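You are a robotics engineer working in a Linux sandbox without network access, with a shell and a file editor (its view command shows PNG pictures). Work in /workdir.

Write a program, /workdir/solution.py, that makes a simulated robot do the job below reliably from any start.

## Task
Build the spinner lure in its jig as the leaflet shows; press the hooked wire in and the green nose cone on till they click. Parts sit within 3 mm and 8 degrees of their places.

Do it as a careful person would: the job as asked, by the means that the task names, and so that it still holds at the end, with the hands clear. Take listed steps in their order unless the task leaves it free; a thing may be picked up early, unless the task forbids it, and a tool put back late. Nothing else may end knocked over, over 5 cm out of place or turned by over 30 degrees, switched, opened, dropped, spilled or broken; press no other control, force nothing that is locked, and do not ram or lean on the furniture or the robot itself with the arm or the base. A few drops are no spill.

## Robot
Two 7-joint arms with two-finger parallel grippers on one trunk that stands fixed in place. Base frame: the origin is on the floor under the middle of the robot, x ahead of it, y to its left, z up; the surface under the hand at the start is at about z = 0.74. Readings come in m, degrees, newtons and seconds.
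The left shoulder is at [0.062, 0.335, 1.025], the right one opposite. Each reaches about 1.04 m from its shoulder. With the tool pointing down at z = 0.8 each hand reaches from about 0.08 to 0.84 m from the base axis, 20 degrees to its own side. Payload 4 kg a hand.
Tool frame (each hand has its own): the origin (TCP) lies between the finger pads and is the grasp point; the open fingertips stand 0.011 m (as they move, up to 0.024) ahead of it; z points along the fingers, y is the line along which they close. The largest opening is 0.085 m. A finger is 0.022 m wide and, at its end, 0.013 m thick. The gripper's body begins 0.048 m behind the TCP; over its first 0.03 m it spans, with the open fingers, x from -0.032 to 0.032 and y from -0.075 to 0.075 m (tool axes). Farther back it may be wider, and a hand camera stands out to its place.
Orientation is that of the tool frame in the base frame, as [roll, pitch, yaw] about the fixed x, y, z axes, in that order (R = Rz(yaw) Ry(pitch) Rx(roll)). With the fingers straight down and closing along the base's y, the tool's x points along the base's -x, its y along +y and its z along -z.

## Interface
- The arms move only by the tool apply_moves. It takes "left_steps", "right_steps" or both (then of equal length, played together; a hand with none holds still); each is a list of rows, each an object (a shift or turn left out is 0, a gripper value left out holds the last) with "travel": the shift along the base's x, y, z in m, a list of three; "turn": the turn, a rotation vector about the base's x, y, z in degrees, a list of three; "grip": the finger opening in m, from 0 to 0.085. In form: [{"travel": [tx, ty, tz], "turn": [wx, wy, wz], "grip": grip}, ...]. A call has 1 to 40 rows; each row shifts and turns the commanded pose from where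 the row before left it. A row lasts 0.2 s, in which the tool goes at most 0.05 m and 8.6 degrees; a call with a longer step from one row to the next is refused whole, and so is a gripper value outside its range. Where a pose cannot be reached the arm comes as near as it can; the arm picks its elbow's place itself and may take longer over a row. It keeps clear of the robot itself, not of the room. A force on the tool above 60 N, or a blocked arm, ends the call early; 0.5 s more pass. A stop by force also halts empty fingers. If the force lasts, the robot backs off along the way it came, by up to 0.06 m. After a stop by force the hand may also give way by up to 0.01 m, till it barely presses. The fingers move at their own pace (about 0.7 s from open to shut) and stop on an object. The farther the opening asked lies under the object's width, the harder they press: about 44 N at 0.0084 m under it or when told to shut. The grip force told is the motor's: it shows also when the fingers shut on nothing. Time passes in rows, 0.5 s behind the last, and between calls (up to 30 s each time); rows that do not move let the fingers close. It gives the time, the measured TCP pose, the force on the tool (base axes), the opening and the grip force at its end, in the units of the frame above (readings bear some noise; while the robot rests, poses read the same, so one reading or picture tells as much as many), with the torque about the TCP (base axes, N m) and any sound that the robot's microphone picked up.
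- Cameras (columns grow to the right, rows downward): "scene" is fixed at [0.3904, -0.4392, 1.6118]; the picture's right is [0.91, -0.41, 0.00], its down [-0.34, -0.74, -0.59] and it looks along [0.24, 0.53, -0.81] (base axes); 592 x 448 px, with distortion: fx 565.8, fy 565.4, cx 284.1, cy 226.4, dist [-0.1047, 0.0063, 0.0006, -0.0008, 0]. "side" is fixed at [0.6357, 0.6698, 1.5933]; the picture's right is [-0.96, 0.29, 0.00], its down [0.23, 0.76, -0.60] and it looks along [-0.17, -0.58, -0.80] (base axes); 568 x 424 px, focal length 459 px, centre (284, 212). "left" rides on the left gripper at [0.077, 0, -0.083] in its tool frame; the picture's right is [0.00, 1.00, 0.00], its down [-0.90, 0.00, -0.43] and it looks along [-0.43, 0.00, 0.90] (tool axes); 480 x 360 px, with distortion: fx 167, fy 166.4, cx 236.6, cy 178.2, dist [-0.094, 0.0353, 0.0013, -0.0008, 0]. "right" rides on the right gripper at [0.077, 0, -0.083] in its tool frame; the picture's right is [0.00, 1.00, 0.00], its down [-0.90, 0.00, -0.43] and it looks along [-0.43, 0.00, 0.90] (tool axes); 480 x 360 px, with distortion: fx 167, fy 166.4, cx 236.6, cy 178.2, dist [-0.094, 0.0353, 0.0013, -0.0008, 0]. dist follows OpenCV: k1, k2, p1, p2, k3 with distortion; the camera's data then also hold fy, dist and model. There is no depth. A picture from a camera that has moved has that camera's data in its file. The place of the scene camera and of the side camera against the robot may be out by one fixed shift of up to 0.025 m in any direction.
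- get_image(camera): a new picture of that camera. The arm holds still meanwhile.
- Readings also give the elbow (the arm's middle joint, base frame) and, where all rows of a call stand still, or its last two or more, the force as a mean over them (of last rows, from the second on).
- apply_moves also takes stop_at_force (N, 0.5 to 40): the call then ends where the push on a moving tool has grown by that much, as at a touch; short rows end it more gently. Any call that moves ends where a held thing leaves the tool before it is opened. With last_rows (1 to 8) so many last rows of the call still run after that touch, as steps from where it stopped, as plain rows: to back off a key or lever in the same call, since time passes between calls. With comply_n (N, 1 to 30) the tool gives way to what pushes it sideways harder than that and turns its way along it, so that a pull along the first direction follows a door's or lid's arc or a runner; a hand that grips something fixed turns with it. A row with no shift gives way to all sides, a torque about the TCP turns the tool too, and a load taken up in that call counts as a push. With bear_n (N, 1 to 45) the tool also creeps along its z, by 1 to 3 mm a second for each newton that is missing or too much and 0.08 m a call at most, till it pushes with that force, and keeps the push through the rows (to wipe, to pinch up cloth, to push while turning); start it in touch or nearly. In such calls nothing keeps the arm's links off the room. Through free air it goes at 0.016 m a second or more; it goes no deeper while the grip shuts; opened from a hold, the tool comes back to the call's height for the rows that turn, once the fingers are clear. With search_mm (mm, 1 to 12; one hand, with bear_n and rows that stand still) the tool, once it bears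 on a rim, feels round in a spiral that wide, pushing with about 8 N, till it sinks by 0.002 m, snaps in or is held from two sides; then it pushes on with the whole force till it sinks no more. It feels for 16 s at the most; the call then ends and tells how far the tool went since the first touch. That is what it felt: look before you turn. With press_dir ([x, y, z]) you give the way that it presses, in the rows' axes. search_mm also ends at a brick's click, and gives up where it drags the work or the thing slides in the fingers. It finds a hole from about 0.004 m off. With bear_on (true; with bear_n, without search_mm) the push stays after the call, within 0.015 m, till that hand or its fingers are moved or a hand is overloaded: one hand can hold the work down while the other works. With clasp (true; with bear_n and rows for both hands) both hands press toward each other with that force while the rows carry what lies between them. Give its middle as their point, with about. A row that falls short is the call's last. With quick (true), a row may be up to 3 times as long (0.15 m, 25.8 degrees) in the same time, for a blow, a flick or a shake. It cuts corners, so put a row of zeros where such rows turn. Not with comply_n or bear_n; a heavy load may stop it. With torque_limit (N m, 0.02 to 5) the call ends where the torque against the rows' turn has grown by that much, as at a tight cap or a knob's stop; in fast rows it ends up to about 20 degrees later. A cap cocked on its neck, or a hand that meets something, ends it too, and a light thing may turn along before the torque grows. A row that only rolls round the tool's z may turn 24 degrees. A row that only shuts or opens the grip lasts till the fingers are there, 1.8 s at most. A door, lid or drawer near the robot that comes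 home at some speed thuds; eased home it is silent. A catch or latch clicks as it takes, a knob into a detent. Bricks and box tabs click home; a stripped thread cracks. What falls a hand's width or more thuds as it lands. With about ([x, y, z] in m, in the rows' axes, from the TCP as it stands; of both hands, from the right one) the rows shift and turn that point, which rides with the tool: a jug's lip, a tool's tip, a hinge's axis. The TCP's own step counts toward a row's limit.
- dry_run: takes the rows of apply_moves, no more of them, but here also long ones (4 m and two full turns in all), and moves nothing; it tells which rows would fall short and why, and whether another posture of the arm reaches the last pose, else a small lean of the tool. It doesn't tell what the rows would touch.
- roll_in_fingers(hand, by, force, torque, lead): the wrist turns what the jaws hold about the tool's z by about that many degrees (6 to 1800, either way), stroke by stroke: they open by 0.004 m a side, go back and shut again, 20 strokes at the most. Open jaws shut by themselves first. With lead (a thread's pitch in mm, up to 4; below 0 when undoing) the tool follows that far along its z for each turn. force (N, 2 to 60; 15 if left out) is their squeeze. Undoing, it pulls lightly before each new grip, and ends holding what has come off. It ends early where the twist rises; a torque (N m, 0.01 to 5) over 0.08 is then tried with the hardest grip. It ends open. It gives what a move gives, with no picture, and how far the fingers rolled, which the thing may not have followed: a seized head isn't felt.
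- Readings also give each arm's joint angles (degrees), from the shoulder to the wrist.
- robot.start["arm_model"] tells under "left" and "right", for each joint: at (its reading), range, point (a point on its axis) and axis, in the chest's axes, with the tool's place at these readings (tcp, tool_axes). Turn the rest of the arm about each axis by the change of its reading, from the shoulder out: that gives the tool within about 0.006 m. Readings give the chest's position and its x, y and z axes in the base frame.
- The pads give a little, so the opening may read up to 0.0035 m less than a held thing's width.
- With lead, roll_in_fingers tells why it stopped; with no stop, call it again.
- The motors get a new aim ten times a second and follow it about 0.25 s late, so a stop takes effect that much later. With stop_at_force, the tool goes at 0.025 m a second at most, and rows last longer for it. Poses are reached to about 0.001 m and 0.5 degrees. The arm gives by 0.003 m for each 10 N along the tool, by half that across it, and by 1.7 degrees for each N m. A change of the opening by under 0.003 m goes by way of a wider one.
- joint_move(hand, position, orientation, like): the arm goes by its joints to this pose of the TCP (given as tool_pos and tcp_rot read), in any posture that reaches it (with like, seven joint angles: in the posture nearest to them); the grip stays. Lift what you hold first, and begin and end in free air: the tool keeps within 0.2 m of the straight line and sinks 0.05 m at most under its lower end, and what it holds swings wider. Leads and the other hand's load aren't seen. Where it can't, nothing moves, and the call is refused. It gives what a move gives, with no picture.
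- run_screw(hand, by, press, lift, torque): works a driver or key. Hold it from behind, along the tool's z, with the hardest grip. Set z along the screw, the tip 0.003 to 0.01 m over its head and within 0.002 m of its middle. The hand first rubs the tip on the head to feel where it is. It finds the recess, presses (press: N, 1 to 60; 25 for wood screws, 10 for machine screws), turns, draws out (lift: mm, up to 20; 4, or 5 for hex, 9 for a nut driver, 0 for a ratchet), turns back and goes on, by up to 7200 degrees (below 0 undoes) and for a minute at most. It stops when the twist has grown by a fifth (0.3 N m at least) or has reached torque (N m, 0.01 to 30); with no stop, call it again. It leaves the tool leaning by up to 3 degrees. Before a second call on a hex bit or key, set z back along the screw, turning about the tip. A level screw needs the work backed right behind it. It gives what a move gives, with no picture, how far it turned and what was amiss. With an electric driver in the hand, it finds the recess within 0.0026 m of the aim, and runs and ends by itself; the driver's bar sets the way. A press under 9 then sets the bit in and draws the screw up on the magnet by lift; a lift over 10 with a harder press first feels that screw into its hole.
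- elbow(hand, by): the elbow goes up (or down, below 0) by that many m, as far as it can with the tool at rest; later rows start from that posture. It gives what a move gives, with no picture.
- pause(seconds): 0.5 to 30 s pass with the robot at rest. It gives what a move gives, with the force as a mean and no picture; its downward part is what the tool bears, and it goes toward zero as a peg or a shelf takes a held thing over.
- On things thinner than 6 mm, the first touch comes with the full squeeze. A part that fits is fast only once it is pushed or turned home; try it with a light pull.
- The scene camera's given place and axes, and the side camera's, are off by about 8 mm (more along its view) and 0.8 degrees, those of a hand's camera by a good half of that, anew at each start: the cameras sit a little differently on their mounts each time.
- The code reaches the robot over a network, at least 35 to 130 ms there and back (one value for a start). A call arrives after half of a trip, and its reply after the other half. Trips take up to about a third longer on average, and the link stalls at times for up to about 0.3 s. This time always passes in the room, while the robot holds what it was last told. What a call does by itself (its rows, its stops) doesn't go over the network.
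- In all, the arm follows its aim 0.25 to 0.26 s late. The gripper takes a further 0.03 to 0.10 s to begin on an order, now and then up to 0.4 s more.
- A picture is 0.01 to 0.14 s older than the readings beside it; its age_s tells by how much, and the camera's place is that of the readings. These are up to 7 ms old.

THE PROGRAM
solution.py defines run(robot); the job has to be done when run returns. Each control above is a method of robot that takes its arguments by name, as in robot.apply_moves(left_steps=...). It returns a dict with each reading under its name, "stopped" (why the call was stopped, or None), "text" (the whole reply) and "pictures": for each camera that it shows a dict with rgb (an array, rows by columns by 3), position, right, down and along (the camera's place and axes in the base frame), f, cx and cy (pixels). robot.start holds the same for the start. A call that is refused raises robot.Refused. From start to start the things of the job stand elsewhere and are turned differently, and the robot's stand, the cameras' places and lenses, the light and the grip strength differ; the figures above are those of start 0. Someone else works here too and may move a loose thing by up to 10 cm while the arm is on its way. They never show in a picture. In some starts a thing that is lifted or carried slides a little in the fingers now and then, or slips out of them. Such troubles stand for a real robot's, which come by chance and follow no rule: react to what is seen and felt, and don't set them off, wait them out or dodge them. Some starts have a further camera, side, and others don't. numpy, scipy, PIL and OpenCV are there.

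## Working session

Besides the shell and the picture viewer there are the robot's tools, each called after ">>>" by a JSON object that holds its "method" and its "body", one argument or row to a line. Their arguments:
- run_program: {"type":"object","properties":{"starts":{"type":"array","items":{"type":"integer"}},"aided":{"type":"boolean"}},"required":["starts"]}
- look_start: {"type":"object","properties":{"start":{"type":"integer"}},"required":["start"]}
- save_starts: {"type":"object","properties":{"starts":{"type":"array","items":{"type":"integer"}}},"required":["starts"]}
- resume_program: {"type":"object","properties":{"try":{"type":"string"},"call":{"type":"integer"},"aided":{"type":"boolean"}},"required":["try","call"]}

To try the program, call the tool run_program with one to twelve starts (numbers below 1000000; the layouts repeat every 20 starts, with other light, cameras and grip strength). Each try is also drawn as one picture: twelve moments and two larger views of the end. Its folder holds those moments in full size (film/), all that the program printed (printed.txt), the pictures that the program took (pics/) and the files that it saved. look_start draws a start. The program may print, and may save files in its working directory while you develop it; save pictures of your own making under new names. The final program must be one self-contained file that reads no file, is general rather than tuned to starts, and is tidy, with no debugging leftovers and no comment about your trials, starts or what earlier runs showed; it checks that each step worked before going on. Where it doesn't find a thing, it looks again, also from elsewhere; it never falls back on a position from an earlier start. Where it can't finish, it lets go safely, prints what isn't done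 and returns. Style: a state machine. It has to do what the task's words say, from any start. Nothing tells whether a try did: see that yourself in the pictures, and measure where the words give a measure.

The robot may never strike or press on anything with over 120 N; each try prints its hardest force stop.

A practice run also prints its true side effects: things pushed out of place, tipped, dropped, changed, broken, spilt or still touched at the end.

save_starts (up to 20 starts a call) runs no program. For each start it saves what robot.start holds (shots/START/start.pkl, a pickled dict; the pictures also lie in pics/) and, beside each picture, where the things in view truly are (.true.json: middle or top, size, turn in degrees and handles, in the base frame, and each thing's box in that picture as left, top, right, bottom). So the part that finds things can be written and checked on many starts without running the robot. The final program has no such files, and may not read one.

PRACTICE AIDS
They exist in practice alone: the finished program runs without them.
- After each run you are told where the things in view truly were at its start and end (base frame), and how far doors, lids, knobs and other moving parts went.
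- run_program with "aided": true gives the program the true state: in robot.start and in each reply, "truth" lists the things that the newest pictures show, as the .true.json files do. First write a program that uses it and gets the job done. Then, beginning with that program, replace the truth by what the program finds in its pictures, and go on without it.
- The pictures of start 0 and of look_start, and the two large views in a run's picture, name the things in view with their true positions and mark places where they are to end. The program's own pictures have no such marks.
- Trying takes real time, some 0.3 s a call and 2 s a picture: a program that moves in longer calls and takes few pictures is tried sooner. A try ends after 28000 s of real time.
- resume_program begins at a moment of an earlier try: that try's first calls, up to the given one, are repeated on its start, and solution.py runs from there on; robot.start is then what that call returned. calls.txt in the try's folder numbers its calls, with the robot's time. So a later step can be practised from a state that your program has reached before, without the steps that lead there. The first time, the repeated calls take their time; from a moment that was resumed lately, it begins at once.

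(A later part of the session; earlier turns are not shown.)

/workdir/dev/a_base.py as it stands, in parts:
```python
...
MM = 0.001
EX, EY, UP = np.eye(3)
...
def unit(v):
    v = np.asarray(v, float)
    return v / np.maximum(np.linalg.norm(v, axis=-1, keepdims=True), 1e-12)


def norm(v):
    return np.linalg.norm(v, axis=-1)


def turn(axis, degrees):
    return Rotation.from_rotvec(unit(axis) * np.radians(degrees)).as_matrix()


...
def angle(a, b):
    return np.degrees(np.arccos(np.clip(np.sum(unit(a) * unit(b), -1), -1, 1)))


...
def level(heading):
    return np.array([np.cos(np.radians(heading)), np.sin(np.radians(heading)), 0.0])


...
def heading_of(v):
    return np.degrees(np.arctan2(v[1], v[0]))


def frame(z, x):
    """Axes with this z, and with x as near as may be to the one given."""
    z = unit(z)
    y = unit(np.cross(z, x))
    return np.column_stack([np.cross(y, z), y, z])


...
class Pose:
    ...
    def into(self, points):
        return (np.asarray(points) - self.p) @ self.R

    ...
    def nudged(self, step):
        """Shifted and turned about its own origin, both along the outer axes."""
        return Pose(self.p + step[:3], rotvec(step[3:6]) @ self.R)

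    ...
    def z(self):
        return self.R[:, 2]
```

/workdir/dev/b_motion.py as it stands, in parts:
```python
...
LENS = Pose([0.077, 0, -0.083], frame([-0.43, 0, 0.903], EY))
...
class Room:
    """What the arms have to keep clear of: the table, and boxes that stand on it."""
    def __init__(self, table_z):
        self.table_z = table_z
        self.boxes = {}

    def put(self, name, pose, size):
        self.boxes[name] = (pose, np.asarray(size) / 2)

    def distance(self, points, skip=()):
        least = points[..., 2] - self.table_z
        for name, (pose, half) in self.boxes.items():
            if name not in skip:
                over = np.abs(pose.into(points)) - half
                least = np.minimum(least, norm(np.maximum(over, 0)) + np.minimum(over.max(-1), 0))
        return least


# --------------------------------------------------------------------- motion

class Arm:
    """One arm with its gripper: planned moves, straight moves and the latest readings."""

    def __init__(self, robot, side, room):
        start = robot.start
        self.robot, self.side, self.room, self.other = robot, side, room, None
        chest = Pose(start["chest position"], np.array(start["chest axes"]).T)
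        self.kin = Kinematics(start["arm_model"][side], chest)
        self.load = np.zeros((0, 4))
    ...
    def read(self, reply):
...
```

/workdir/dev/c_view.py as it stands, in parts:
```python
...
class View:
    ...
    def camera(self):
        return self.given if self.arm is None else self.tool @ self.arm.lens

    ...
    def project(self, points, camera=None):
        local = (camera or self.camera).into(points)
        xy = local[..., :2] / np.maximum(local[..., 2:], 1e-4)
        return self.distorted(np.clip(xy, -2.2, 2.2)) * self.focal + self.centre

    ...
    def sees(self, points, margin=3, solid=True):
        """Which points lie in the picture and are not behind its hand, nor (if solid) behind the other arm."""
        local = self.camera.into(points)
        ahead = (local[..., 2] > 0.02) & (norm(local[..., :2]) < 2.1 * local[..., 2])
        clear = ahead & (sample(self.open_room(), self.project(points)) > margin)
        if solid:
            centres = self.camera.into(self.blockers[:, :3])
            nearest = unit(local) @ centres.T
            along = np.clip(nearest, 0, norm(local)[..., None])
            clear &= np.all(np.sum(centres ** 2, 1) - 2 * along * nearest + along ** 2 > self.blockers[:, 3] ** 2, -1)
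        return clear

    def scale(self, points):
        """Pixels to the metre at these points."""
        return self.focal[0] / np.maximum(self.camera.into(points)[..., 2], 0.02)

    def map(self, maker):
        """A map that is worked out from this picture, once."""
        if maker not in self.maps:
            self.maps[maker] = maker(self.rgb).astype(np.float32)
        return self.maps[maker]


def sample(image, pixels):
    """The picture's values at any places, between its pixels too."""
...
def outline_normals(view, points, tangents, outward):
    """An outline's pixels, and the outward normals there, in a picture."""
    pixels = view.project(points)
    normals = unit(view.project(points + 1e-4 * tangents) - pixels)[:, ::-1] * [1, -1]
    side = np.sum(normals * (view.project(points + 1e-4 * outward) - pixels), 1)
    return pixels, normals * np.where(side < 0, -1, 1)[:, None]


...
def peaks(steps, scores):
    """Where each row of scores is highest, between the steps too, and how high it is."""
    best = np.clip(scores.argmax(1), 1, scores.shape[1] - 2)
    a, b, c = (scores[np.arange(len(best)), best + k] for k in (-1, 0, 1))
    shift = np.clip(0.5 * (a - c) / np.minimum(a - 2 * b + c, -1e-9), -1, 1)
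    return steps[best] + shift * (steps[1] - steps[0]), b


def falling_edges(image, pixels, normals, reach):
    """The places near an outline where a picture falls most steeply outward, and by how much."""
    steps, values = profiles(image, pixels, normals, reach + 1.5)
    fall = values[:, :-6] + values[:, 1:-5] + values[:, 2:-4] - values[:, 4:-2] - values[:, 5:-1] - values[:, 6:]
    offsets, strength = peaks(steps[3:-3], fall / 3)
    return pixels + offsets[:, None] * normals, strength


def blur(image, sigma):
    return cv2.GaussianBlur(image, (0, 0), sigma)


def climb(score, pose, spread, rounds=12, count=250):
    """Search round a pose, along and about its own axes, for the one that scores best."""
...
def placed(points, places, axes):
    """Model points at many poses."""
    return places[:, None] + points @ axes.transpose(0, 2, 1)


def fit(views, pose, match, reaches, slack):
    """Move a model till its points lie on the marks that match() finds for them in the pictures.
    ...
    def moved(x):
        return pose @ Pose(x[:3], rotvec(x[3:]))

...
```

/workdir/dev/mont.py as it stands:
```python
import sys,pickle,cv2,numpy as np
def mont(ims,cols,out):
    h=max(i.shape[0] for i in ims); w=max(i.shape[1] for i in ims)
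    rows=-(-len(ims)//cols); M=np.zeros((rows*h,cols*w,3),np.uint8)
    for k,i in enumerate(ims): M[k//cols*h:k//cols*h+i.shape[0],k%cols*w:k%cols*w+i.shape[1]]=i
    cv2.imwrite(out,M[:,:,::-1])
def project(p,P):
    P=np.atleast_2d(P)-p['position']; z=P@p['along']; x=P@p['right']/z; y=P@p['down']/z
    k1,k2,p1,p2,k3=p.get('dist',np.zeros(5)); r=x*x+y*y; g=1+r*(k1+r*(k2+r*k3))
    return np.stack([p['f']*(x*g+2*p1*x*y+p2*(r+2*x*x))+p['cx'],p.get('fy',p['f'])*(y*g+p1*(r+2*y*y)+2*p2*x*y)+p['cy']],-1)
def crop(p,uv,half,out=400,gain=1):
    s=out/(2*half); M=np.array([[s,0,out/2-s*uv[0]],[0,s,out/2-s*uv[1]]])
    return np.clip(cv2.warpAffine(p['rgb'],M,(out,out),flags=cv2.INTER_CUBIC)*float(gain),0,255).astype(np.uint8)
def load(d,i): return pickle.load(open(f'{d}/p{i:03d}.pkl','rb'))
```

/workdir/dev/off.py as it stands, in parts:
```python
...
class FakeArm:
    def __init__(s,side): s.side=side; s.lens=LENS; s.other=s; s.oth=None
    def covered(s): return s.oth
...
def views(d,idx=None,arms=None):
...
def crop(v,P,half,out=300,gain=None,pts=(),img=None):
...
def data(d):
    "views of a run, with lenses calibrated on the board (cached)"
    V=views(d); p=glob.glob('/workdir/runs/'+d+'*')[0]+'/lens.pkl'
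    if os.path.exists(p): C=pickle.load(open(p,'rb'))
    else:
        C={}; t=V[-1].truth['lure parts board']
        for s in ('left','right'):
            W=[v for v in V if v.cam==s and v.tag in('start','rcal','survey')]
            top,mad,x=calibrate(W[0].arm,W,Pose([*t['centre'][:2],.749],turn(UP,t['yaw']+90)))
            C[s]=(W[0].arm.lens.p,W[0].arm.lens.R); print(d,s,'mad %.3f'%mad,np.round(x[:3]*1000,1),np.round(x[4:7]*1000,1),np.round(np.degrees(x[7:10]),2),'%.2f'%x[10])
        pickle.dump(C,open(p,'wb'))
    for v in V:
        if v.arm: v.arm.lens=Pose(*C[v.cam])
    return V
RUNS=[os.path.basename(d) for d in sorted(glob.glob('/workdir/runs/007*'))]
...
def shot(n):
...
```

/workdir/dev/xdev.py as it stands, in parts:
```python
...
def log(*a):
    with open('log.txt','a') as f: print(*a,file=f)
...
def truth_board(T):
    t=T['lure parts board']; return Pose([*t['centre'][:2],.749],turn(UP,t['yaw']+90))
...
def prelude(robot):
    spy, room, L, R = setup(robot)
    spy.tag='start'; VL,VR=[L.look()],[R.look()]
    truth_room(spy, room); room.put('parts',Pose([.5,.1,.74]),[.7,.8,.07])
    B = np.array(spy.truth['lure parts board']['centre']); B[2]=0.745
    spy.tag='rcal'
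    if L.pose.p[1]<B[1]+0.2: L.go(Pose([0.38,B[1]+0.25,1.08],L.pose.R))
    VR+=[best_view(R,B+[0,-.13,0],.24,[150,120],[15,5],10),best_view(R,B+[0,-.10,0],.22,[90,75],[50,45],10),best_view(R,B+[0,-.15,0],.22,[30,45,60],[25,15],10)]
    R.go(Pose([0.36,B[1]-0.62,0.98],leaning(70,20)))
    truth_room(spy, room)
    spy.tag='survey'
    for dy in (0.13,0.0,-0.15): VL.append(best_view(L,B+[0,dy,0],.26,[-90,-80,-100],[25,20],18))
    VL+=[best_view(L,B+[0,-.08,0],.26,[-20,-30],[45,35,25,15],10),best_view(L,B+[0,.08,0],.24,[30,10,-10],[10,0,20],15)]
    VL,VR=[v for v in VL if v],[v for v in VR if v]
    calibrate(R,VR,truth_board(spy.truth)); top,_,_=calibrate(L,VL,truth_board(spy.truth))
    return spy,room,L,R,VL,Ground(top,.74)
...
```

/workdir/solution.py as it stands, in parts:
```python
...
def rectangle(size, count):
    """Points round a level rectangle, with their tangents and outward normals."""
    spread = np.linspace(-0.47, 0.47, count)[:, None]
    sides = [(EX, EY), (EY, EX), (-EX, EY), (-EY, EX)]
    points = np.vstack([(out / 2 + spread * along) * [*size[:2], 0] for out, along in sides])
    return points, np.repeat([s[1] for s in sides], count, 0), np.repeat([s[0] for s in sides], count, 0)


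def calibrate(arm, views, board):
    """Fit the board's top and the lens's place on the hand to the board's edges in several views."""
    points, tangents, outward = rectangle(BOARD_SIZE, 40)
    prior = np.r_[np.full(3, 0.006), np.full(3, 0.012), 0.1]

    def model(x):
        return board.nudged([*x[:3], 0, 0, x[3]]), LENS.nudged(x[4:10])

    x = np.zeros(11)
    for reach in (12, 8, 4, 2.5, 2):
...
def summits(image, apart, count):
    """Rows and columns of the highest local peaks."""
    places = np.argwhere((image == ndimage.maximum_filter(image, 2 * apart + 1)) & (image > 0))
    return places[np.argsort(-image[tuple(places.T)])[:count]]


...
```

View /workdir/v/a.png

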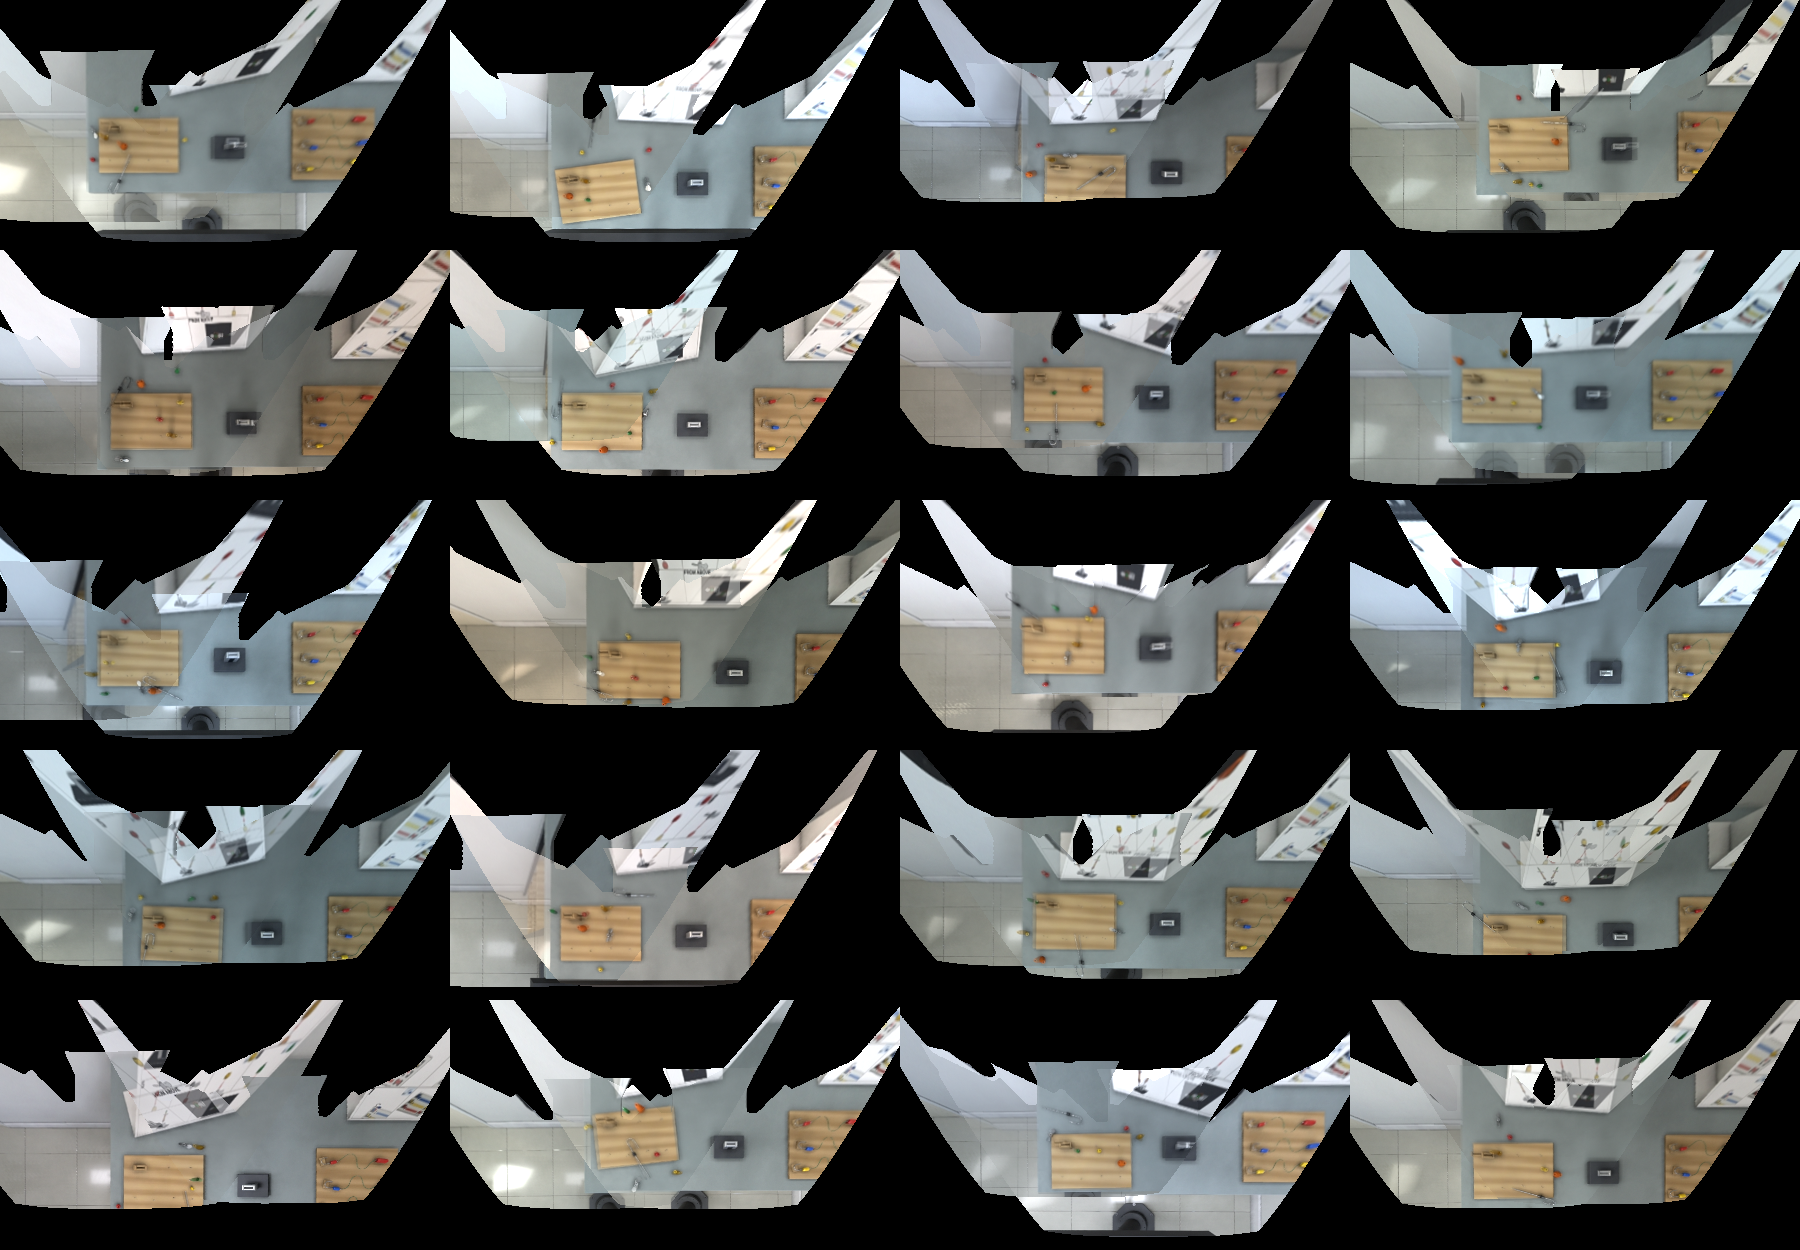

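```bash
cd /workdir/dev; python3 - <<'E'
import re
s=open('b_motion.py').read()
s=s.replace('''        self.table_z = table_z
        self.boxes = {}
''','''        self.table_z = table_z
        self.boxes, self.screens = {}, []
''')
s=s.replace('''        return least


# --------------------------------------------------------------------- motion''','''        return least

    def hides(self, eye, points):
        """Which points are out of an eye's sight behind a box that is a screen."""
        hidden = np.zeros(points.shape[:-1], bool)
        for pose, half in (self.boxes[name] for name in self.screens):
            start, way = pose.into(eye), (points - eye) @ pose.R + 1e-9
            ends = (-half - start) / way, (half - start) / way
            hidden |= np.maximum(np.minimum(*ends).max(-1), 0) < np.minimum(np.maximum(*ends).min(-1), 1)
        return hidden


# --------------------------------------------------------------------- motion''')
open('b_motion.py','w').write(s)
s=open('c_view.py').read()
s=s.replace('''"""Which points lie in the picture and are not behind its hand, nor (if solid) behind the other arm."""''','''"""Which points are in the picture, not behind its hand, nor (if solid) the other arm or a leaflet."""''')
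s=s.replace('''self.blockers[:, 3] ** 2, -1)
''','''self.blockers[:, 3] ** 2, -1)
            clear &= ~self.arm.room.hides(self.camera.p, points)
''')
open('c_view.py','w').write(s)
s=open('off.py').read()
s=s.replace("s.oth=None","s.oth=None; s.room=Room(.74)")
open('off.py','w').write(s)
E
cat > d_fixed.py <<'E'
# ------------------------------------- the board, the jig and the leaflets
# The board's and the jig's frames lie in their tops, with y along their length.
# A leaflet's frame lies in the middle of its foot, with x pointing to its back.

BOARD_SIZE = np.array([0.22, 0.32, 0.009])
PLATE_SIZE, JIG_HEIGHT = np.array([0.09, 0.12, 0.012]), 0.052
LEAFLET_SIZE, LEAFLET_LEAN = np.array([0.17, 0.42, 0.30]), turn(EY, 28)


def warmth(rgb):
    return (rgb[..., 0] - rgb[..., 2]) / (rgb.sum(-1) + 20)


def lightness(rgb):
    return np.log((blur(rgb.min(-1), 0.7) + 5) / (np.median(rgb.min(-1)) + 5))


def level_grid(low, high, z, step):
    x, y = np.meshgrid(np.arange(low[0], high[0], step), np.arange(low[1], high[1], step), indexing="ij")
    return np.stack([x, y, np.full(x.shape, z)], -1)


def mosaic(views, maker, grid, least=0.3):
    """The mean of a map over the pictures that see each point of a grid; near pictures count more."""
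    total, count = 0, 0
    for view in views:
        seen = view.sees(grid, 5) * np.clip(view.scale(grid) / 800, 0, 1) ** 2
        total, count = total + seen * sample(view.map(maker), view.project(grid)), count + seen
    return (total / (count + least)).astype(np.float32)


def summits(image, apart, count):
    """Rows and columns of the highest local peaks."""
    places = np.argwhere((image == ndimage.maximum_filter(image, 2 * apart + 1)) & (image > 0))
    return places[np.argsort(-image[tuple(places.T)])[:count]]


def rectangle(size, count):
    """Points round a level rectangle, with their tangents and outward normals."""
    spread = np.linspace(-0.47, 0.47, count)[:, None]
    sides = [(EX, EY), (EY, EX), (-EX, EY), (-EY, EX)]
    points = np.vstack([(out / 2 + spread * along) * [*size[:2], 0] for out, along in sides])
    return points, np.repeat([s[1] for s in sides], count, 0), np.repeat([s[0] for s in sides], count, 0)


def find_edges(image, grid, sides, headings, count):
    """Poses, the best first, at which a mosaic falls outward over all the sides (points, normals) of a shape."""
    step = grid[1, 0, 0] - grid[0, 0, 0]
    half = int(max(norm(points).max() for points, _ in sides) / step) + 5

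    def fall(points, outward, R):
        kernel = np.zeros((2 * half + 1, 2 * half + 1), np.float32)
        for offset in (-3, -2, -1, 1, 2, 3):
            cells = np.round((points / step + offset * outward) @ R.T).astype(int) + half
            np.add.at(kernel, (cells[:, 0], cells[:, 1]), -np.sign(offset) / (3 * len(points)))
        return cv2.filter2D(image, -1, kernel)

    scores = np.array([np.min([fall(*side, turn(UP, heading)) for side in sides], 0) for heading in headings])
    return [(Pose(grid[row, column], turn(UP, headings[scores[:, row, column].argmax()])), scores[:, row, column].max())
            for row, column in summits(scores.max(0), half // 2, count)]


def find_rectangles(image, grid, size, count):
    points, _, outward = rectangle(size, 30)
    return find_edges(image, grid, list(zip(np.split(points, 4), np.split(outward, 4))), range(-90, 90, 5), count)


def find_board(views, table_z):
    """The top of the wooden board that has the size of the lure's parts board, or None."""
    grid = level_grid((0.05, -0.9), (1.0, 0.9), table_z + BOARD_SIZE[2], 0.005)
    found = find_rectangles(mosaic(views, warmth, grid, 0.01), grid, BOARD_SIZE, 1)
    return found[0][0] if found and found[0][1] > 0.05 else None


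def calibrate(arm, views, board):
    """Fit the board's top and the lens's place on the hand to the board's edges in several views."""
    points, tangents, outward = rectangle(BOARD_SIZE, 40)
    prior = np.r_[np.full(3, 0.006), np.full(3, 0.012), 0.1]

    def model(x):
        return board.nudged([*x[:3], 0, 0, x[3]]), LENS.nudged(x[4:10])

    x = np.zeros(11)
    for reach in (12, 8, 4, 2.5, 2):
        top, arm.lens = model(x)
        found = []
        for view in views:
            spots, out = top.out(points), outward @ top.R.T
            keep = np.flatnonzero(view.sees(spots, 3 + int(reach)) & (np.sum((view.camera.p - spots) * out, 1) < 0.01))
            if len(keep):
                pixels, normals = outline_normals(view, spots[keep], tangents[keep] @ top.R.T, out[keep])
                edges, strength = falling_edges(view.rgb[..., 0] - view.rgb[..., 2], pixels, normals, reach)
                good = strength > 0.4 * np.median(strength)
                found.append((view, keep[good], edges[good], normals[good]))

        def misfit(x):
            top, lens = model(x)
            return np.concatenate([np.sum((view.project(top.out(points[keep]), view.tool @ lens) - edges) * normals, 1)
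                                   + x[10] for view, keep, edges, normals in found] + [0.3 * x[4:] / prior])

        x = least_squares(misfit, x, loss="cauchy", f_scale=max(0.3, reach / 8), x_scale=1e-3, max_nfev=25).x
    top, arm.lens = model(x)
    return top, np.median(np.abs(misfit(x)))


def shade(rgb):
    return -rgb.mean(-1)


def match_plate(view, jig, reach):
    """The outline of the jig's dark plate: its top's far edges and its foot's near ones."""
    points, tangents, outward = rectangle(PLATE_SIZE, 20)
    eye = jig.into(view.camera.p)
    near = np.sum((eye - points) * outward, 1) > 0
    points = points + np.outer(PLATE_SIZE[2] * ~near - JIG_HEIGHT, UP)
    crossings = points + (eye - points) * (np.linspace(-0.035, 0, 8)[:, None, None] - points[:, 2:]) / (eye[2] - points[:, 2:])
    keep = view.sees(jig.out(points), 3 + reach) & ~np.all(np.abs(crossings[..., :2]) < [0.014, 0.029], -1).any(0)
    pixels, normals = outline_normals(view, jig.out(points[keep]), tangents[keep] @ jig.R.T, outward[keep] @ jig.R.T)
    edges, strength = falling_edges(view.map(shade), pixels, normals, reach)
    contrast = strength / (10 - sample(view.map(shade), edges))
    return points[keep], edges, normals, np.clip(contrast / 0.15 - 0.4, 0, 1) * np.where(near[keep], NEARW, 1)
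NEARW=0.3


def fit_jig(views, jig, slack=0.003):
    """The jig's pose near a guess, and how much of its outline the pictures show there."""
    reaches = (8, 4, 2, 1.5) if slack > 0.004 else (4, 2, 1.5)
    jig, agreeing = fit(views, jig, match_plate, reaches, [slack, slack, 1e-4, 1e-5, 1e-5, 15 * slack])
    return jig, agreeing.sum() / 40


def find_jig(views, table_z):
    """The jig's pose, or None."""
    grid = level_grid((0.1, -0.7), (0.9, 0.7), table_z + 0.008, 0.004)
    found = find_rectangles(-mosaic(views, lightness, grid, 0.01), grid, PLATE_SIZE, 3)
    fits = [fit_jig(views, pose.moved((JIG_HEIGHT - 0.008) * UP), 0.008) for pose, score in found if score > 0.12]
    jig, seen = max(fits, key=lambda result: result[1], default=(None, 0))
    return jig if seen > 0.8 else None


def find_leaflets(views, table_z):
    """The poses of the leaflets that stand on the table, facing the robot."""
    _, width, height = LEAFLET_SIZE
    face = LEAFLET_LEAN[:, 2]
    foot = np.outer(np.linspace(-0.48, 0.48, 24), width * EY)
    flank = np.outer(np.linspace(0.03, 0.6, 6), height * face)
    points = np.vstack([foot, flank + width / 2 * EY, flank - width / 2 * EY])
    inside = points + 0.008 * np.repeat([face, -EY, EY], [24, 6, 6], 0)
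    outside = points + 0.010 * np.repeat([-EX, EY, -EY], [24, 6, 6], 0)
    grid = level_grid((0.3, -1.1), (1.15, 0.8), table_z, 0.006)
    leaflets = []
    for seed, _ in find_edges(mosaic(views, lightness, grid, 0.01), grid, [(foot, -EX)], range(-44, 45, 4), 8):
        seen = np.array([view.sees(seed.out(points), 6) for view in views])
        seen = seen / np.maximum(seen.sum(0), 1)

        def score(places, axes):
            falls = sum(weight * np.clip(sample(view.map(lightness), view.project(placed(inside, places, axes)))
                                         - sample(view.map(lightness), view.project(placed(outside, places, axes))),
                                         -0.6, 0.6) for view, weight in zip(views, seen))
            return np.sqrt(np.clip(falls[:, :24].mean(1), 0, 1) * np.clip(falls[:, 24:].mean(1) + 0.02, 0, 1))

        best, pose = climb(score, seed, [0.008, 0.05, 0, 0, 0, 0.04], 8, 160)
        leaflets.append((best, pose))
    kept = []
    for best, pose in sorted(leaflets, key=lambda result: -result[0]):
        if best > 0.2 and all(norm(pose.p - other.p) > 0.3 for other in kept):
            kept.append(pose); pose.score=best
    return kept


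class Ground:
    """The stretch of table round the parts board and the jig, where loose parts may lie."""

    def __init__(self, board, table_z):
        self.board, self.table_z = board, table_z

    def grid(self, height, step=0.002):
        return level_grid(self.board.p[:2] - [0.27, 0.33], self.board.p[:2] + 0.3, self.table_z + height, step)

    def height(self, points):
        on_board = np.all(np.abs(self.board.into(points)[..., :2]) < BOARD_SIZE[:2] / 2, -1)
        return self.table_z + BOARD_SIZE[2] * on_board


E
sed -i 's/top,mad,x=calibrate/top,mad=calibrate/; s/,np.round(x\[:3\]\*1000,1).*x\[10\])/)/' off.py; sed -i 's/top,_,_=calibrate/top,_=calibrate/' xdev.py
cat >> xdev.py <<'E'
def truth_jig(T):
    t=T['lure jig']; return Pose([*t['centre'][:2],.792],turn(UP,t['yaw']+90))
def truth_leaflet(T):
    t=T['lure leaflet']; return Pose(np.array([*t['centre'][:2],.74])-level(t['yaw']+90)*.0965,turn(UP,t['yaw']+90))
def flat_error(P,Q):
    return 'None' if P is None else '%s %.1f'%(np.round(Q.into(P.p)*1000,1),(heading_of(P.x)-heading_of(Q.x)+90)%180-90)
def leaflet_box(room,name,P):
    room.put(name,P@Pose(LEAFLET_LEAN@(LEAFLET_SIZE*[.5,0,.5]),LEAFLET_LEAN),LEAFLET_SIZE+.012); room.screens.append(name)
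E
python3 - <<'E'
exec(open('off.py').read())
for n in range(20):
    s,T,room,L,R=shot(n); V=[L.view,R.view]; t=time.time()
    F=find_leaflets(V,.74); t1=time.time()
    for i,P in enumerate(F): leaflet_box(room,str(i),P)
    B=find_board(V,.74); t2=time.time(); J=find_jig(V,.74); t3=time.time()
    print(n,'B',flat_error(B,truth_board(T)),'J',flat_error(J,truth_jig(T)),'L',[(np.round(P.p[:2],2).tolist(),round(float(P.score),2)) for P in F],flat_error(min(F,key=lambda P:norm(P.p-truth_leaflet(T).p)),truth_leaflet(T)) if F and 'lure leaflet' in T else '','%.1f %.1f %.1f'%(t1-t,t2-t1,t3-t2))
E
```

```text
0 B [-0.  0.  0.] 0.0 J [ 4.2 -3.5  0. ] -0.2 L []  1.0 2.7 3.9
1 B [ 2.7 -2.4  0. ] 3.0 J [ 7.5 -4.2  0. ] -0.4 L [([0.62, -0.08], 0.36)] [ 5.7 -4.7  0. ] 0.4 0.8 3.0 3.3
2 B None J [0.9 0.4 0. ] -0.4 L [([0.62, -0.01], 0.45), ([0.6, 0.55], 0.23)] [-0.7 -2.   0. ] -0.5 0.6 2.6 3.2
3 B [-4.3 -7.9  0. ] -2.0 J [-3.1  0.3 -0. ] 0.1 L [([0.73, -0.14], 0.34)] [-3.4 -7.9  0. ] -0.1 0.7 2.7 3.5
4 B [-0.  0.  0.] 0.0 J [1.  1.9 0. ] 0.1 L [([0.7, 0.02], 0.39), ([0.68, -0.74], 0.31), ([0.83, -0.28], 0.28)] [ 1.1 -2.2  0. ] -0.2 0.7 2.8 3.5
5 B [-5. -5.  0.] 0.0 J [-8.7 -3.3  0. ] -0.1 L [([0.64, 0.01], 0.41), ([0.67, -0.76], 0.25)] [-1.   0.2  0. ] -1.2 0.7 3.0 3.6
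6 B [5. 5. 0.] 0.0 J [2.  0.6 0. ] 0.2 L []  0.7 2.6 4.1
7 B [-0.  0.  0.] 0.0 J [2.2 1.2 0. ] 0.6 L [([0.71, -0.12], 0.32)] [ 2.9 -6.6  0. ] -0.2 0.8 2.7 3.4
8 B [-0.  0.  0.] 0.0 J [ 3.9 -3.4  0. ] 0.5 L [([0.67, -0.04], 0.32)] [  7.1 -17.5   0. ] 0.9 0.8 2.8 3.5
9 B [-0.  0.  0.] -5.0 J [  1.3 -15.9   0. ] -0.5 L [([0.68, -0.17], 0.23)] [ 10.  -27.8   0. ] -0.0 0.6 2.5 3.1
10 B [-0.  5.  0.] 0.0 J [-4.  -5.2  0. ] -0.6 L [([0.76, -0.02], 0.36)] [ 4.4 -7.3  0. ] 0.5 0.6 2.4 3.2
11 B [-5.  0.  0.] 0.0 J [ 2.6 -4.8  0. ] 0.0 L [([0.66, 0.01], 0.45)] [1.6 3.9 0. ] 0.1 0.6 2.6 3.5
12 B [13.6 10.5  0. ] -3.0 J [8.6 0.7 0. ] -0.3 L [([0.62, -0.05], 0.5), ([0.64, -0.85], 0.33), ([0.76, -0.33], 0.22)] [10.5  3.8  0. ] 0.3 0.7 2.8 3.3
13 B [-0.  5.  0.] 0.0 J [-1.8  1.9 -0. ] -0.1 L [([0.63, -0.07], 0.28), ([0.55, 0.7], 0.2)] [2.  1.5 0. ] -0.4 0.7 2.6 3.3
14 B [-5.  5.  0.] 0.0 J [-3.7  6.5  0. ] -0.5 L [([0.59, -0.05], 0.47), ([0.67, -0.84], 0.27)] [-1.3  5.9  0. ] -1.0 0.7 2.6 3.4
15 B None J [ 2.8 -6.   0. ] 0.4 L []  0.7 2.6 3.4
16 B [10.  5.  0.] 0.0 J [-1.2  5.3  0. ] -0.4 L [([0.61, 0.06], 0.44)] [4.1 3.9 0. ] -1.4 0.8 2.9 3.2
17 B [-1.7  3.2  0. ] -1.0 J [ 4.1  2.  -0. ] 0.3 L [([0.76, -0.08], 0.31)] [6.6 6.9 0. ] -0.1 0.7 2.7 3.2
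18 B [ 1. -3.  0.] 0.0 J None L [([0.69, -0.25], 0.24)]  0.7 2.5 3.2
19 B [-5.  0.  0.] 0.0 J [2.  1.9 0. ] -0.0 L [([0.67, -0.03], 0.49), ([0.68, -0.8], 0.28), ([0.76, -0.35], 0.25)] [3.7 5.2 0. ] -0.0 1.0 2.9 3.5
```

```bash
cd /workdir/dev; python3 - <<'E'
exec(open('off.py').read())
ims=[]; n='lure propeller'
D=[data(r) for r in RUNS]
for k in range(7):
    for V in D:
        W=[v for v in V if v.tag==n]+[v for v in V if v.tag=='survey']
        if len(W)>k and W[k].sees(np.array([W[k].truth[n]['centre']]))[0]: ims.append(crop(W[k],W[k].truth[n]['centre'],.036,150))
        else: ims.append(np.zeros((150,150,3),np.uint8))
mont(ims,12,'../v/a.png')
E
```

```text
(no output)
```

View /workdir/v/a.png

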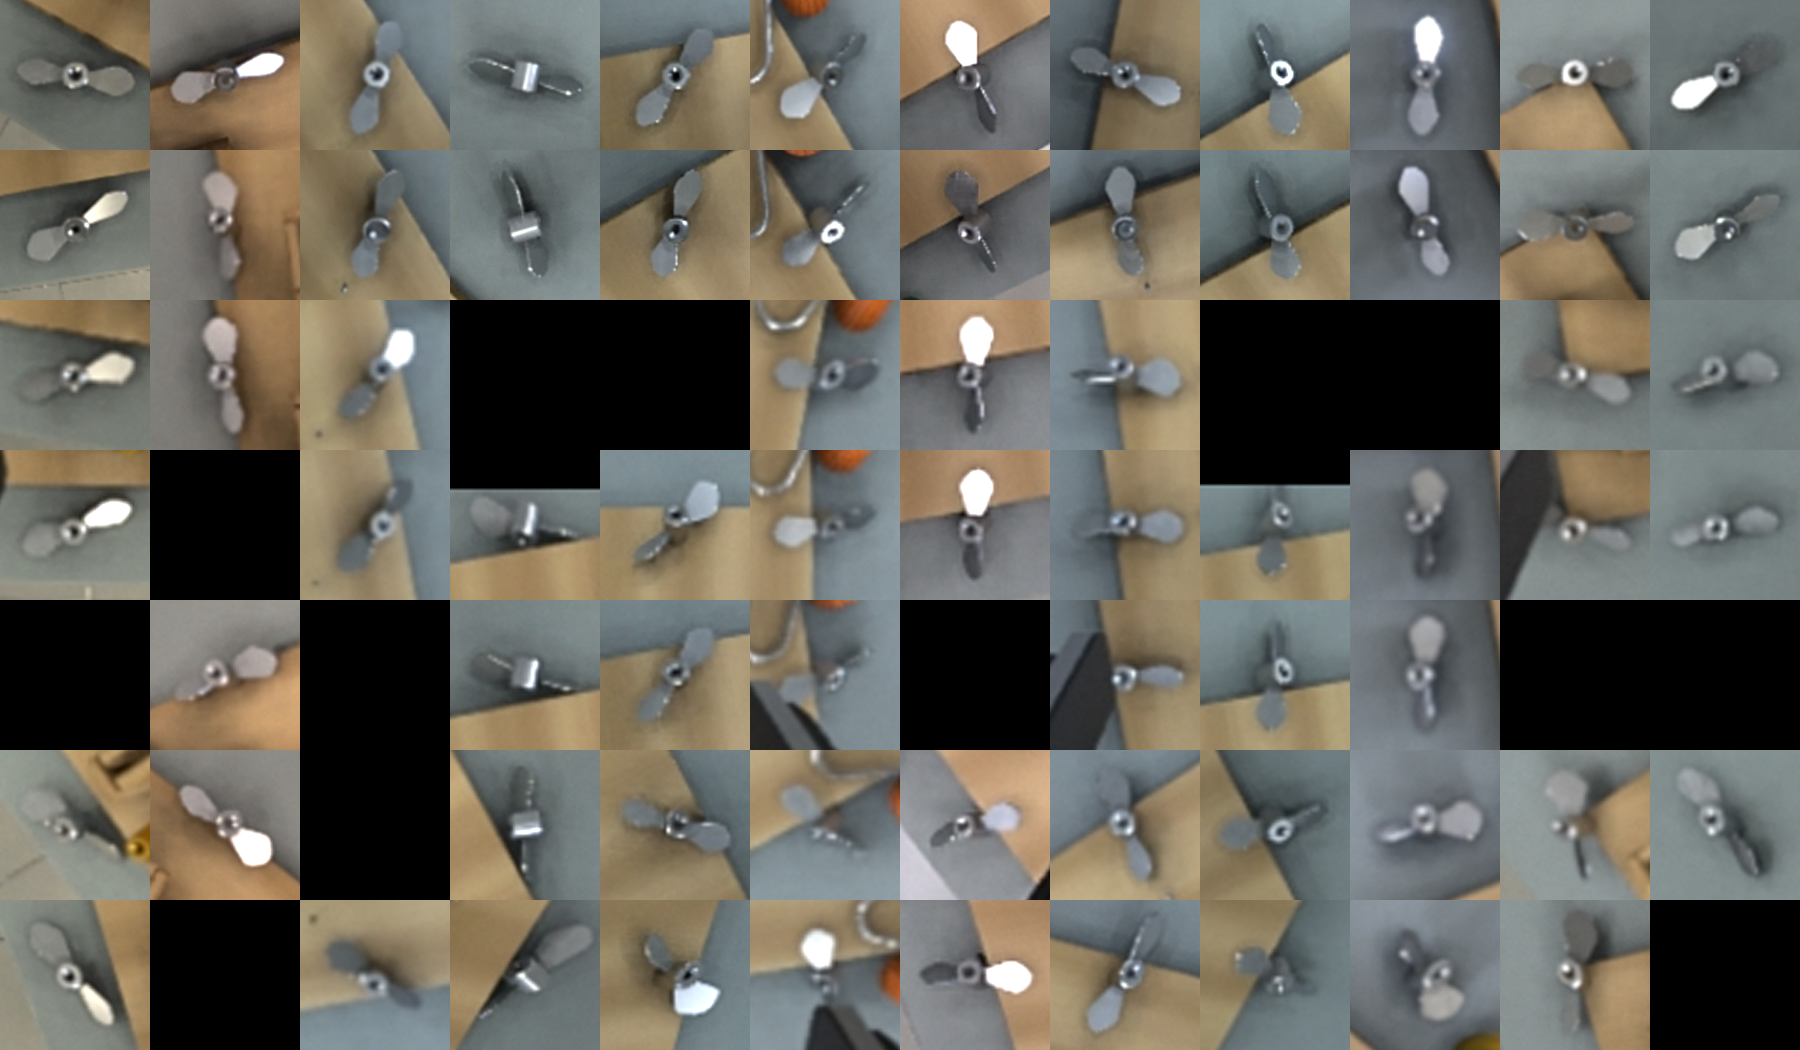

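```bash
cd /workdir/dev; cat > g_propeller.py <<'E'
# -------------------------------------------------------------- the propeller
# Its frame has x along the blades.

HUB_RADIUS, HUB_HALF, BLADE_TIP, BLADE_PITCH = 0.006, 0.007, 0.0283, 30


def blade_outline():
    """Points round the edges of both blades, with their tangents."""
    half = np.array([(8, 3.6), (11, 4.8), (14, 6), (17, 7.1), (20, 7.8), (23, 6.7), (25.6, 4.9), (27.5, 2.3)]) * MM
    flat = np.vstack([half, (BLADE_TIP, 0), half[::-1] * [1, -1]])
    blade = np.column_stack([flat, np.zeros(len(flat))]) @ turn(EX, BLADE_PITCH).T
    tangents = unit(np.gradient(blade, axis=0))
    return np.vstack([blade, blade * [-1, -1, 1]]), np.vstack([tangents, tangents * [-1, -1, 1]])


BLADE_POINTS, BLADE_TANGENTS = blade_outline()
CIRCLE = np.array([level(a) for a in range(0, 360, 30)])


def edge_field(rgb):
    """For each pixel, how plainly an edge runs there, as a vector at twice the angle of its normal."""
    smooth = blur(rgb, 0.6)
    dx, dy = (cv2.Scharr(smooth, -1, *order) / 32 for order in ((1, 0), (0, 1)))
    field = np.stack([np.mean(dx * dx - dy * dy, -1), np.mean(2 * dx * dy, -1)], -1)
    field /= (blur(smooth.mean(-1), 2)[..., None] + 20) ** 2
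    field /= norm(field)[..., None] + 0.035 ** 2
    grey = np.clip((0.5 - np.ptp(smooth, axis=-1) / (smooth.max(-1) + 10)) / 0.2, 0, 1)
    return field * ndimage.maximum_filter(grey, 3)[..., None]


def doubled(tangents):
    x, y = tangents[..., 0], tangents[..., 1]
    return np.stack([y * y - x * x, -2 * x * y], -1) / np.maximum(x * x + y * y, 1e-18)[..., None]


def propeller_outline(eye, places, axes):
    """The edges that an eye sees of the propeller at many poses: points and tangents in its frame."""
    toward = unit(np.einsum("ni,nij->nj", eye - places, axes))
    face, aside = np.outer(np.sign(toward[:, 2]) * HUB_HALF, UP)[:, None], unit(np.cross(UP, toward))[:, None]
    flank = [side * HUB_RADIUS * aside + z * UP for side in (-1, 1) for z in (-0.004, 0, 0.004)]
    points = np.concatenate([BLADE_POINTS + 0 * face, face + HUB_RADIUS * CIRCLE, face * 0.85 + 0.003 * CIRCLE[::2],
                             *flank], 1)
    return points, np.vstack([BLADE_TANGENTS, np.cross(UP, CIRCLE), np.cross(UP, CIRCLE[::2]), np.tile(UP, (6, 1))])


def propeller_score(views, pose):
    """A measure, for poses near the given one, of how well the pictures show the propeller there."""
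    seen = [view.sees(pose.out(propeller_outline(view.camera.p, pose.p[None], pose.R[None])[0][0]), 2)
            * min(view.scale(pose.p) / 1000, 1.5) for view in views]

    def score(places, axes):
        total = np.zeros(len(places))
        for view, weight in zip(views, seen):
            if weight.any():
                points, tangents = propeller_outline(view.camera.p, places, axes)
                pixels = view.project(placed(points, places, axes))
                steps = view.project(placed(points + 1e-4 * tangents, places, axes)) - pixels
                total += np.sum(sample(view.map(edge_field), pixels) * doubled(steps), -1) @ weight
        return total / max(np.sum(seen), 50)

    return score


def fit_propeller(views, pose, shift=0.002, lean=5, roll=8):
    """The propeller's pose near a guess, and how well the pictures bear it out."""
    spread = np.r_[shift * np.ones(3), np.radians([roll, lean, lean])]
    _, pose = climb(propeller_score(views, pose), pose, spread, 7, 160)
    score, pose = climb(propeller_score(views, pose), pose, spread / 3, 7, 120)
    return (pose if pose.z[2] > 0 else pose @ Pose([0, 0, 0], turn(EX, 180))), score


def find_propeller(views, ground):
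    """Look for the propeller where it lies: two blade outlines and a hub's."""
    step = 0.0015
    grid = ground.grid(0.010, step)
    field, count = 0, 0.3
    for view in views:
        seen = view.sees(grid, 5) * np.clip(view.scale(grid) / 800, 0, 1) ** 2
        field, count = field + seen[..., None] * edge_field(sample(view.rgb, view.project(grid))), count + seen
    field = blur((field / count[..., None]).astype(np.float32), 0.8)

    def response(points, tangents):
        kernel = np.zeros((45, 45, 2), np.float32)
        cells = np.round(points / step).astype(int) + 22
        np.add.at(kernel, (cells[:, 0], cells[:, 1]), doubled(tangents[:, 1::-1]) / len(points))
        return np.clip(sum(cv2.filter2D(field[..., k], -1, kernel[..., k]) for k in (0, 1)), 0, None)

    hub = response(0.005 * CIRCLE, np.cross(UP, CIRCLE))
    headings = np.arange(0, 180, 10)
    scores = np.array([np.prod([response(BLADE_POINTS[blade] @ turn(UP, h).T, BLADE_TANGENTS[blade] @ turn(UP, h).T) + 0.04
                                for blade in np.split(np.arange(len(BLADE_POINTS)), 2)], 0) for h in headings])
    results = []
    for row, column in summits(scores.max(0) * (ndimage.maximum_filter(hub, 3) + 0.05), 8, 4):
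        start = Pose(grid[row, column], turn(UP, headings[scores[:, row, column].argmax()]))
        near = [view for view in views if view.sees(start.p[None])[0]]
        for roll in (0, 45, -45, 90):
            pose = start @ Pose([0, 0, 0], turn(EX, roll))
            results.append(climb(propeller_score(near, pose), pose, [0.002, 0.002, 0.003, 0.25, 0.12, 0.12], 4, 100))
    results.sort(key=lambda result: -result[0])
    return max((fit_propeller(views, pose) for _, pose in results[:3]), key=lambda result: result[1], default=(None, 0))


E
git mv 2>/dev/null; mv g_grasp.py k_grasp.py
cat >> xdev.py <<'E'
def prop_error(P,T):
    t=T['lure propeller']; return '%s yaw %.0f tilt %.0f/%d'%(np.round((P.p-t['centre'])*1000,1),(heading_of(P.x)-t['yaw']+90)%180-90,angle(P.z,UP),t['tilt'])
E
python3 - <<'E'
exec(open('off.py').read())
n='lure propeller'; ims=[]
for r in RUNS:
    V=data(r); S=[v for v in V if v.tag=='survey']; C=[v for v in V if v.tag==n]; T=S[-1].truth
    G=Ground(truth_board(T),.74); t=time.time(); P,sc=find_propeller(S,G); t1=time.time()-t
    Q,s2=fit_propeller(C+S,P); Q1,s1=fit_propeller(C[:1],P)
    print(r,'%.2f'%sc,prop_error(P,T),'%.1fs'%t1,'| %.2f'%s2,prop_error(Q,C[-1].truth),'| %.2f'%s1,prop_error(Q1,C[-1].truth))
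    for v in C[:2]: ims.append(crop(v,Q.p,.034,225,pts=[Q.out(propeller_outline(v.camera.p,Q.p[None],Q.R[None])[0][0])]))
mont(ims,8,'../v/a.png')
E
```

```text
007_start20 0.56 [-0.4  0.9 -0.2] yaw -0 tilt 4/0 6.0s | 0.61 [-0.2  0.5 -1. ] yaw -1 tilt 4/0 | 0.77 [-0.6  0.2 -1.3] yaw 0 tilt 4/0
007_start22 0.65 [ 0.1  0.2 -0.3] yaw -0 tilt 9/0 5.2s | 0.65 [-0.2  0.3  0.2] yaw -1 tilt 7/0 | 0.77 [-1.5  0.2 -2.8] yaw -4 tilt 11/0
007_start23 0.54 [  97.3 -389.6   -8.4] yaw -58 tilt 51/0 4.7s | 0.54 [  97.1 -391.4  -10.5] yaw -57 tilt 51/0 | 0.00 [  97.3 -389.6   -8.4] yaw -58 tilt 51/0
007_start25 0.49 [ 212.8 -115.     6.2] yaw -70 tilt 50/85 4.8s | 0.50 [256.9 -81.    4.7] yaw -83 tilt 49/85 | 0.00 [254.8 -75.    6.2] yaw -72 tilt 50/85
007_start27 0.58 [ 0.2 -0.2 -0.4] yaw -0 tilt 10/0 4.8s | 0.59 [-0.1  0.4 -0. ] yaw 0 tilt 4/0 | 0.77 [ 0.1  0.5 -0.8] yaw -0 tilt 8/0
007_start28 0.51 [ 303.2 -139.6    4.3] yaw 67 tilt 59/34 5.1s | 0.50 [ 304.4 -139.9    2.7] yaw 68 tilt 59/34 | 0.00 [ 303.2 -139.6    4.3] yaw 67 tilt 59/34
007_start29 0.64 [ 0.5  0.7 -0.5] yaw -1 tilt 27/31 5.0s | 0.63 [ 0.6  0.4 -0.4] yaw 0 tilt 25/31 | 0.77 [ 0.7  0.2 -2.4] yaw 1 tilt 22/31
007_start31 0.45 [   5.3 -132.4   -5.7] yaw -87 tilt 37/0 4.7s | 0.36 [   5.7 -132.1   -7.8] yaw -89 tilt 37/0 | 0.46 [   6.8 -132.5   -7. ] yaw -85 tilt 53/0
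007_start34 0.46 [208.6 -76.    2.7] yaw 7 tilt 55/31 4.3s | 0.42 [202.4 -74.9   4.4] yaw 20 tilt 41/31 | 0.37 [204.7 -79.8   1.9] yaw 7 tilt 40/31
007_start36 0.54 [109.2 -99.1  10.3] yaw 22 tilt 55/0 4.7s | 0.51 [106.7 -97.1  11.7] yaw 23 tilt 58/0 | 0.54 [ 108.7 -100.7    9.3] yaw 19 tilt 63/0
007_start38 0.54 [ -33.8 -453.4   -9.5] yaw 22 tilt 52/0 4.5s | 0.54 [ -33.4 -454.3  -10.7] yaw 22 tilt 52/0 | 0.00 [ -33.8 -453.4   -9.5] yaw 22 tilt 52/0
007_start39 0.52 [-0.   0.3  0.9] yaw 1 tilt 3/0 4.7s | 0.55 [ 0.6 -0.1  0.2] yaw 0 tilt 4/0 | 0.65 [ 0.5 -0.3  0.6] yaw -2 tilt 5/0
```

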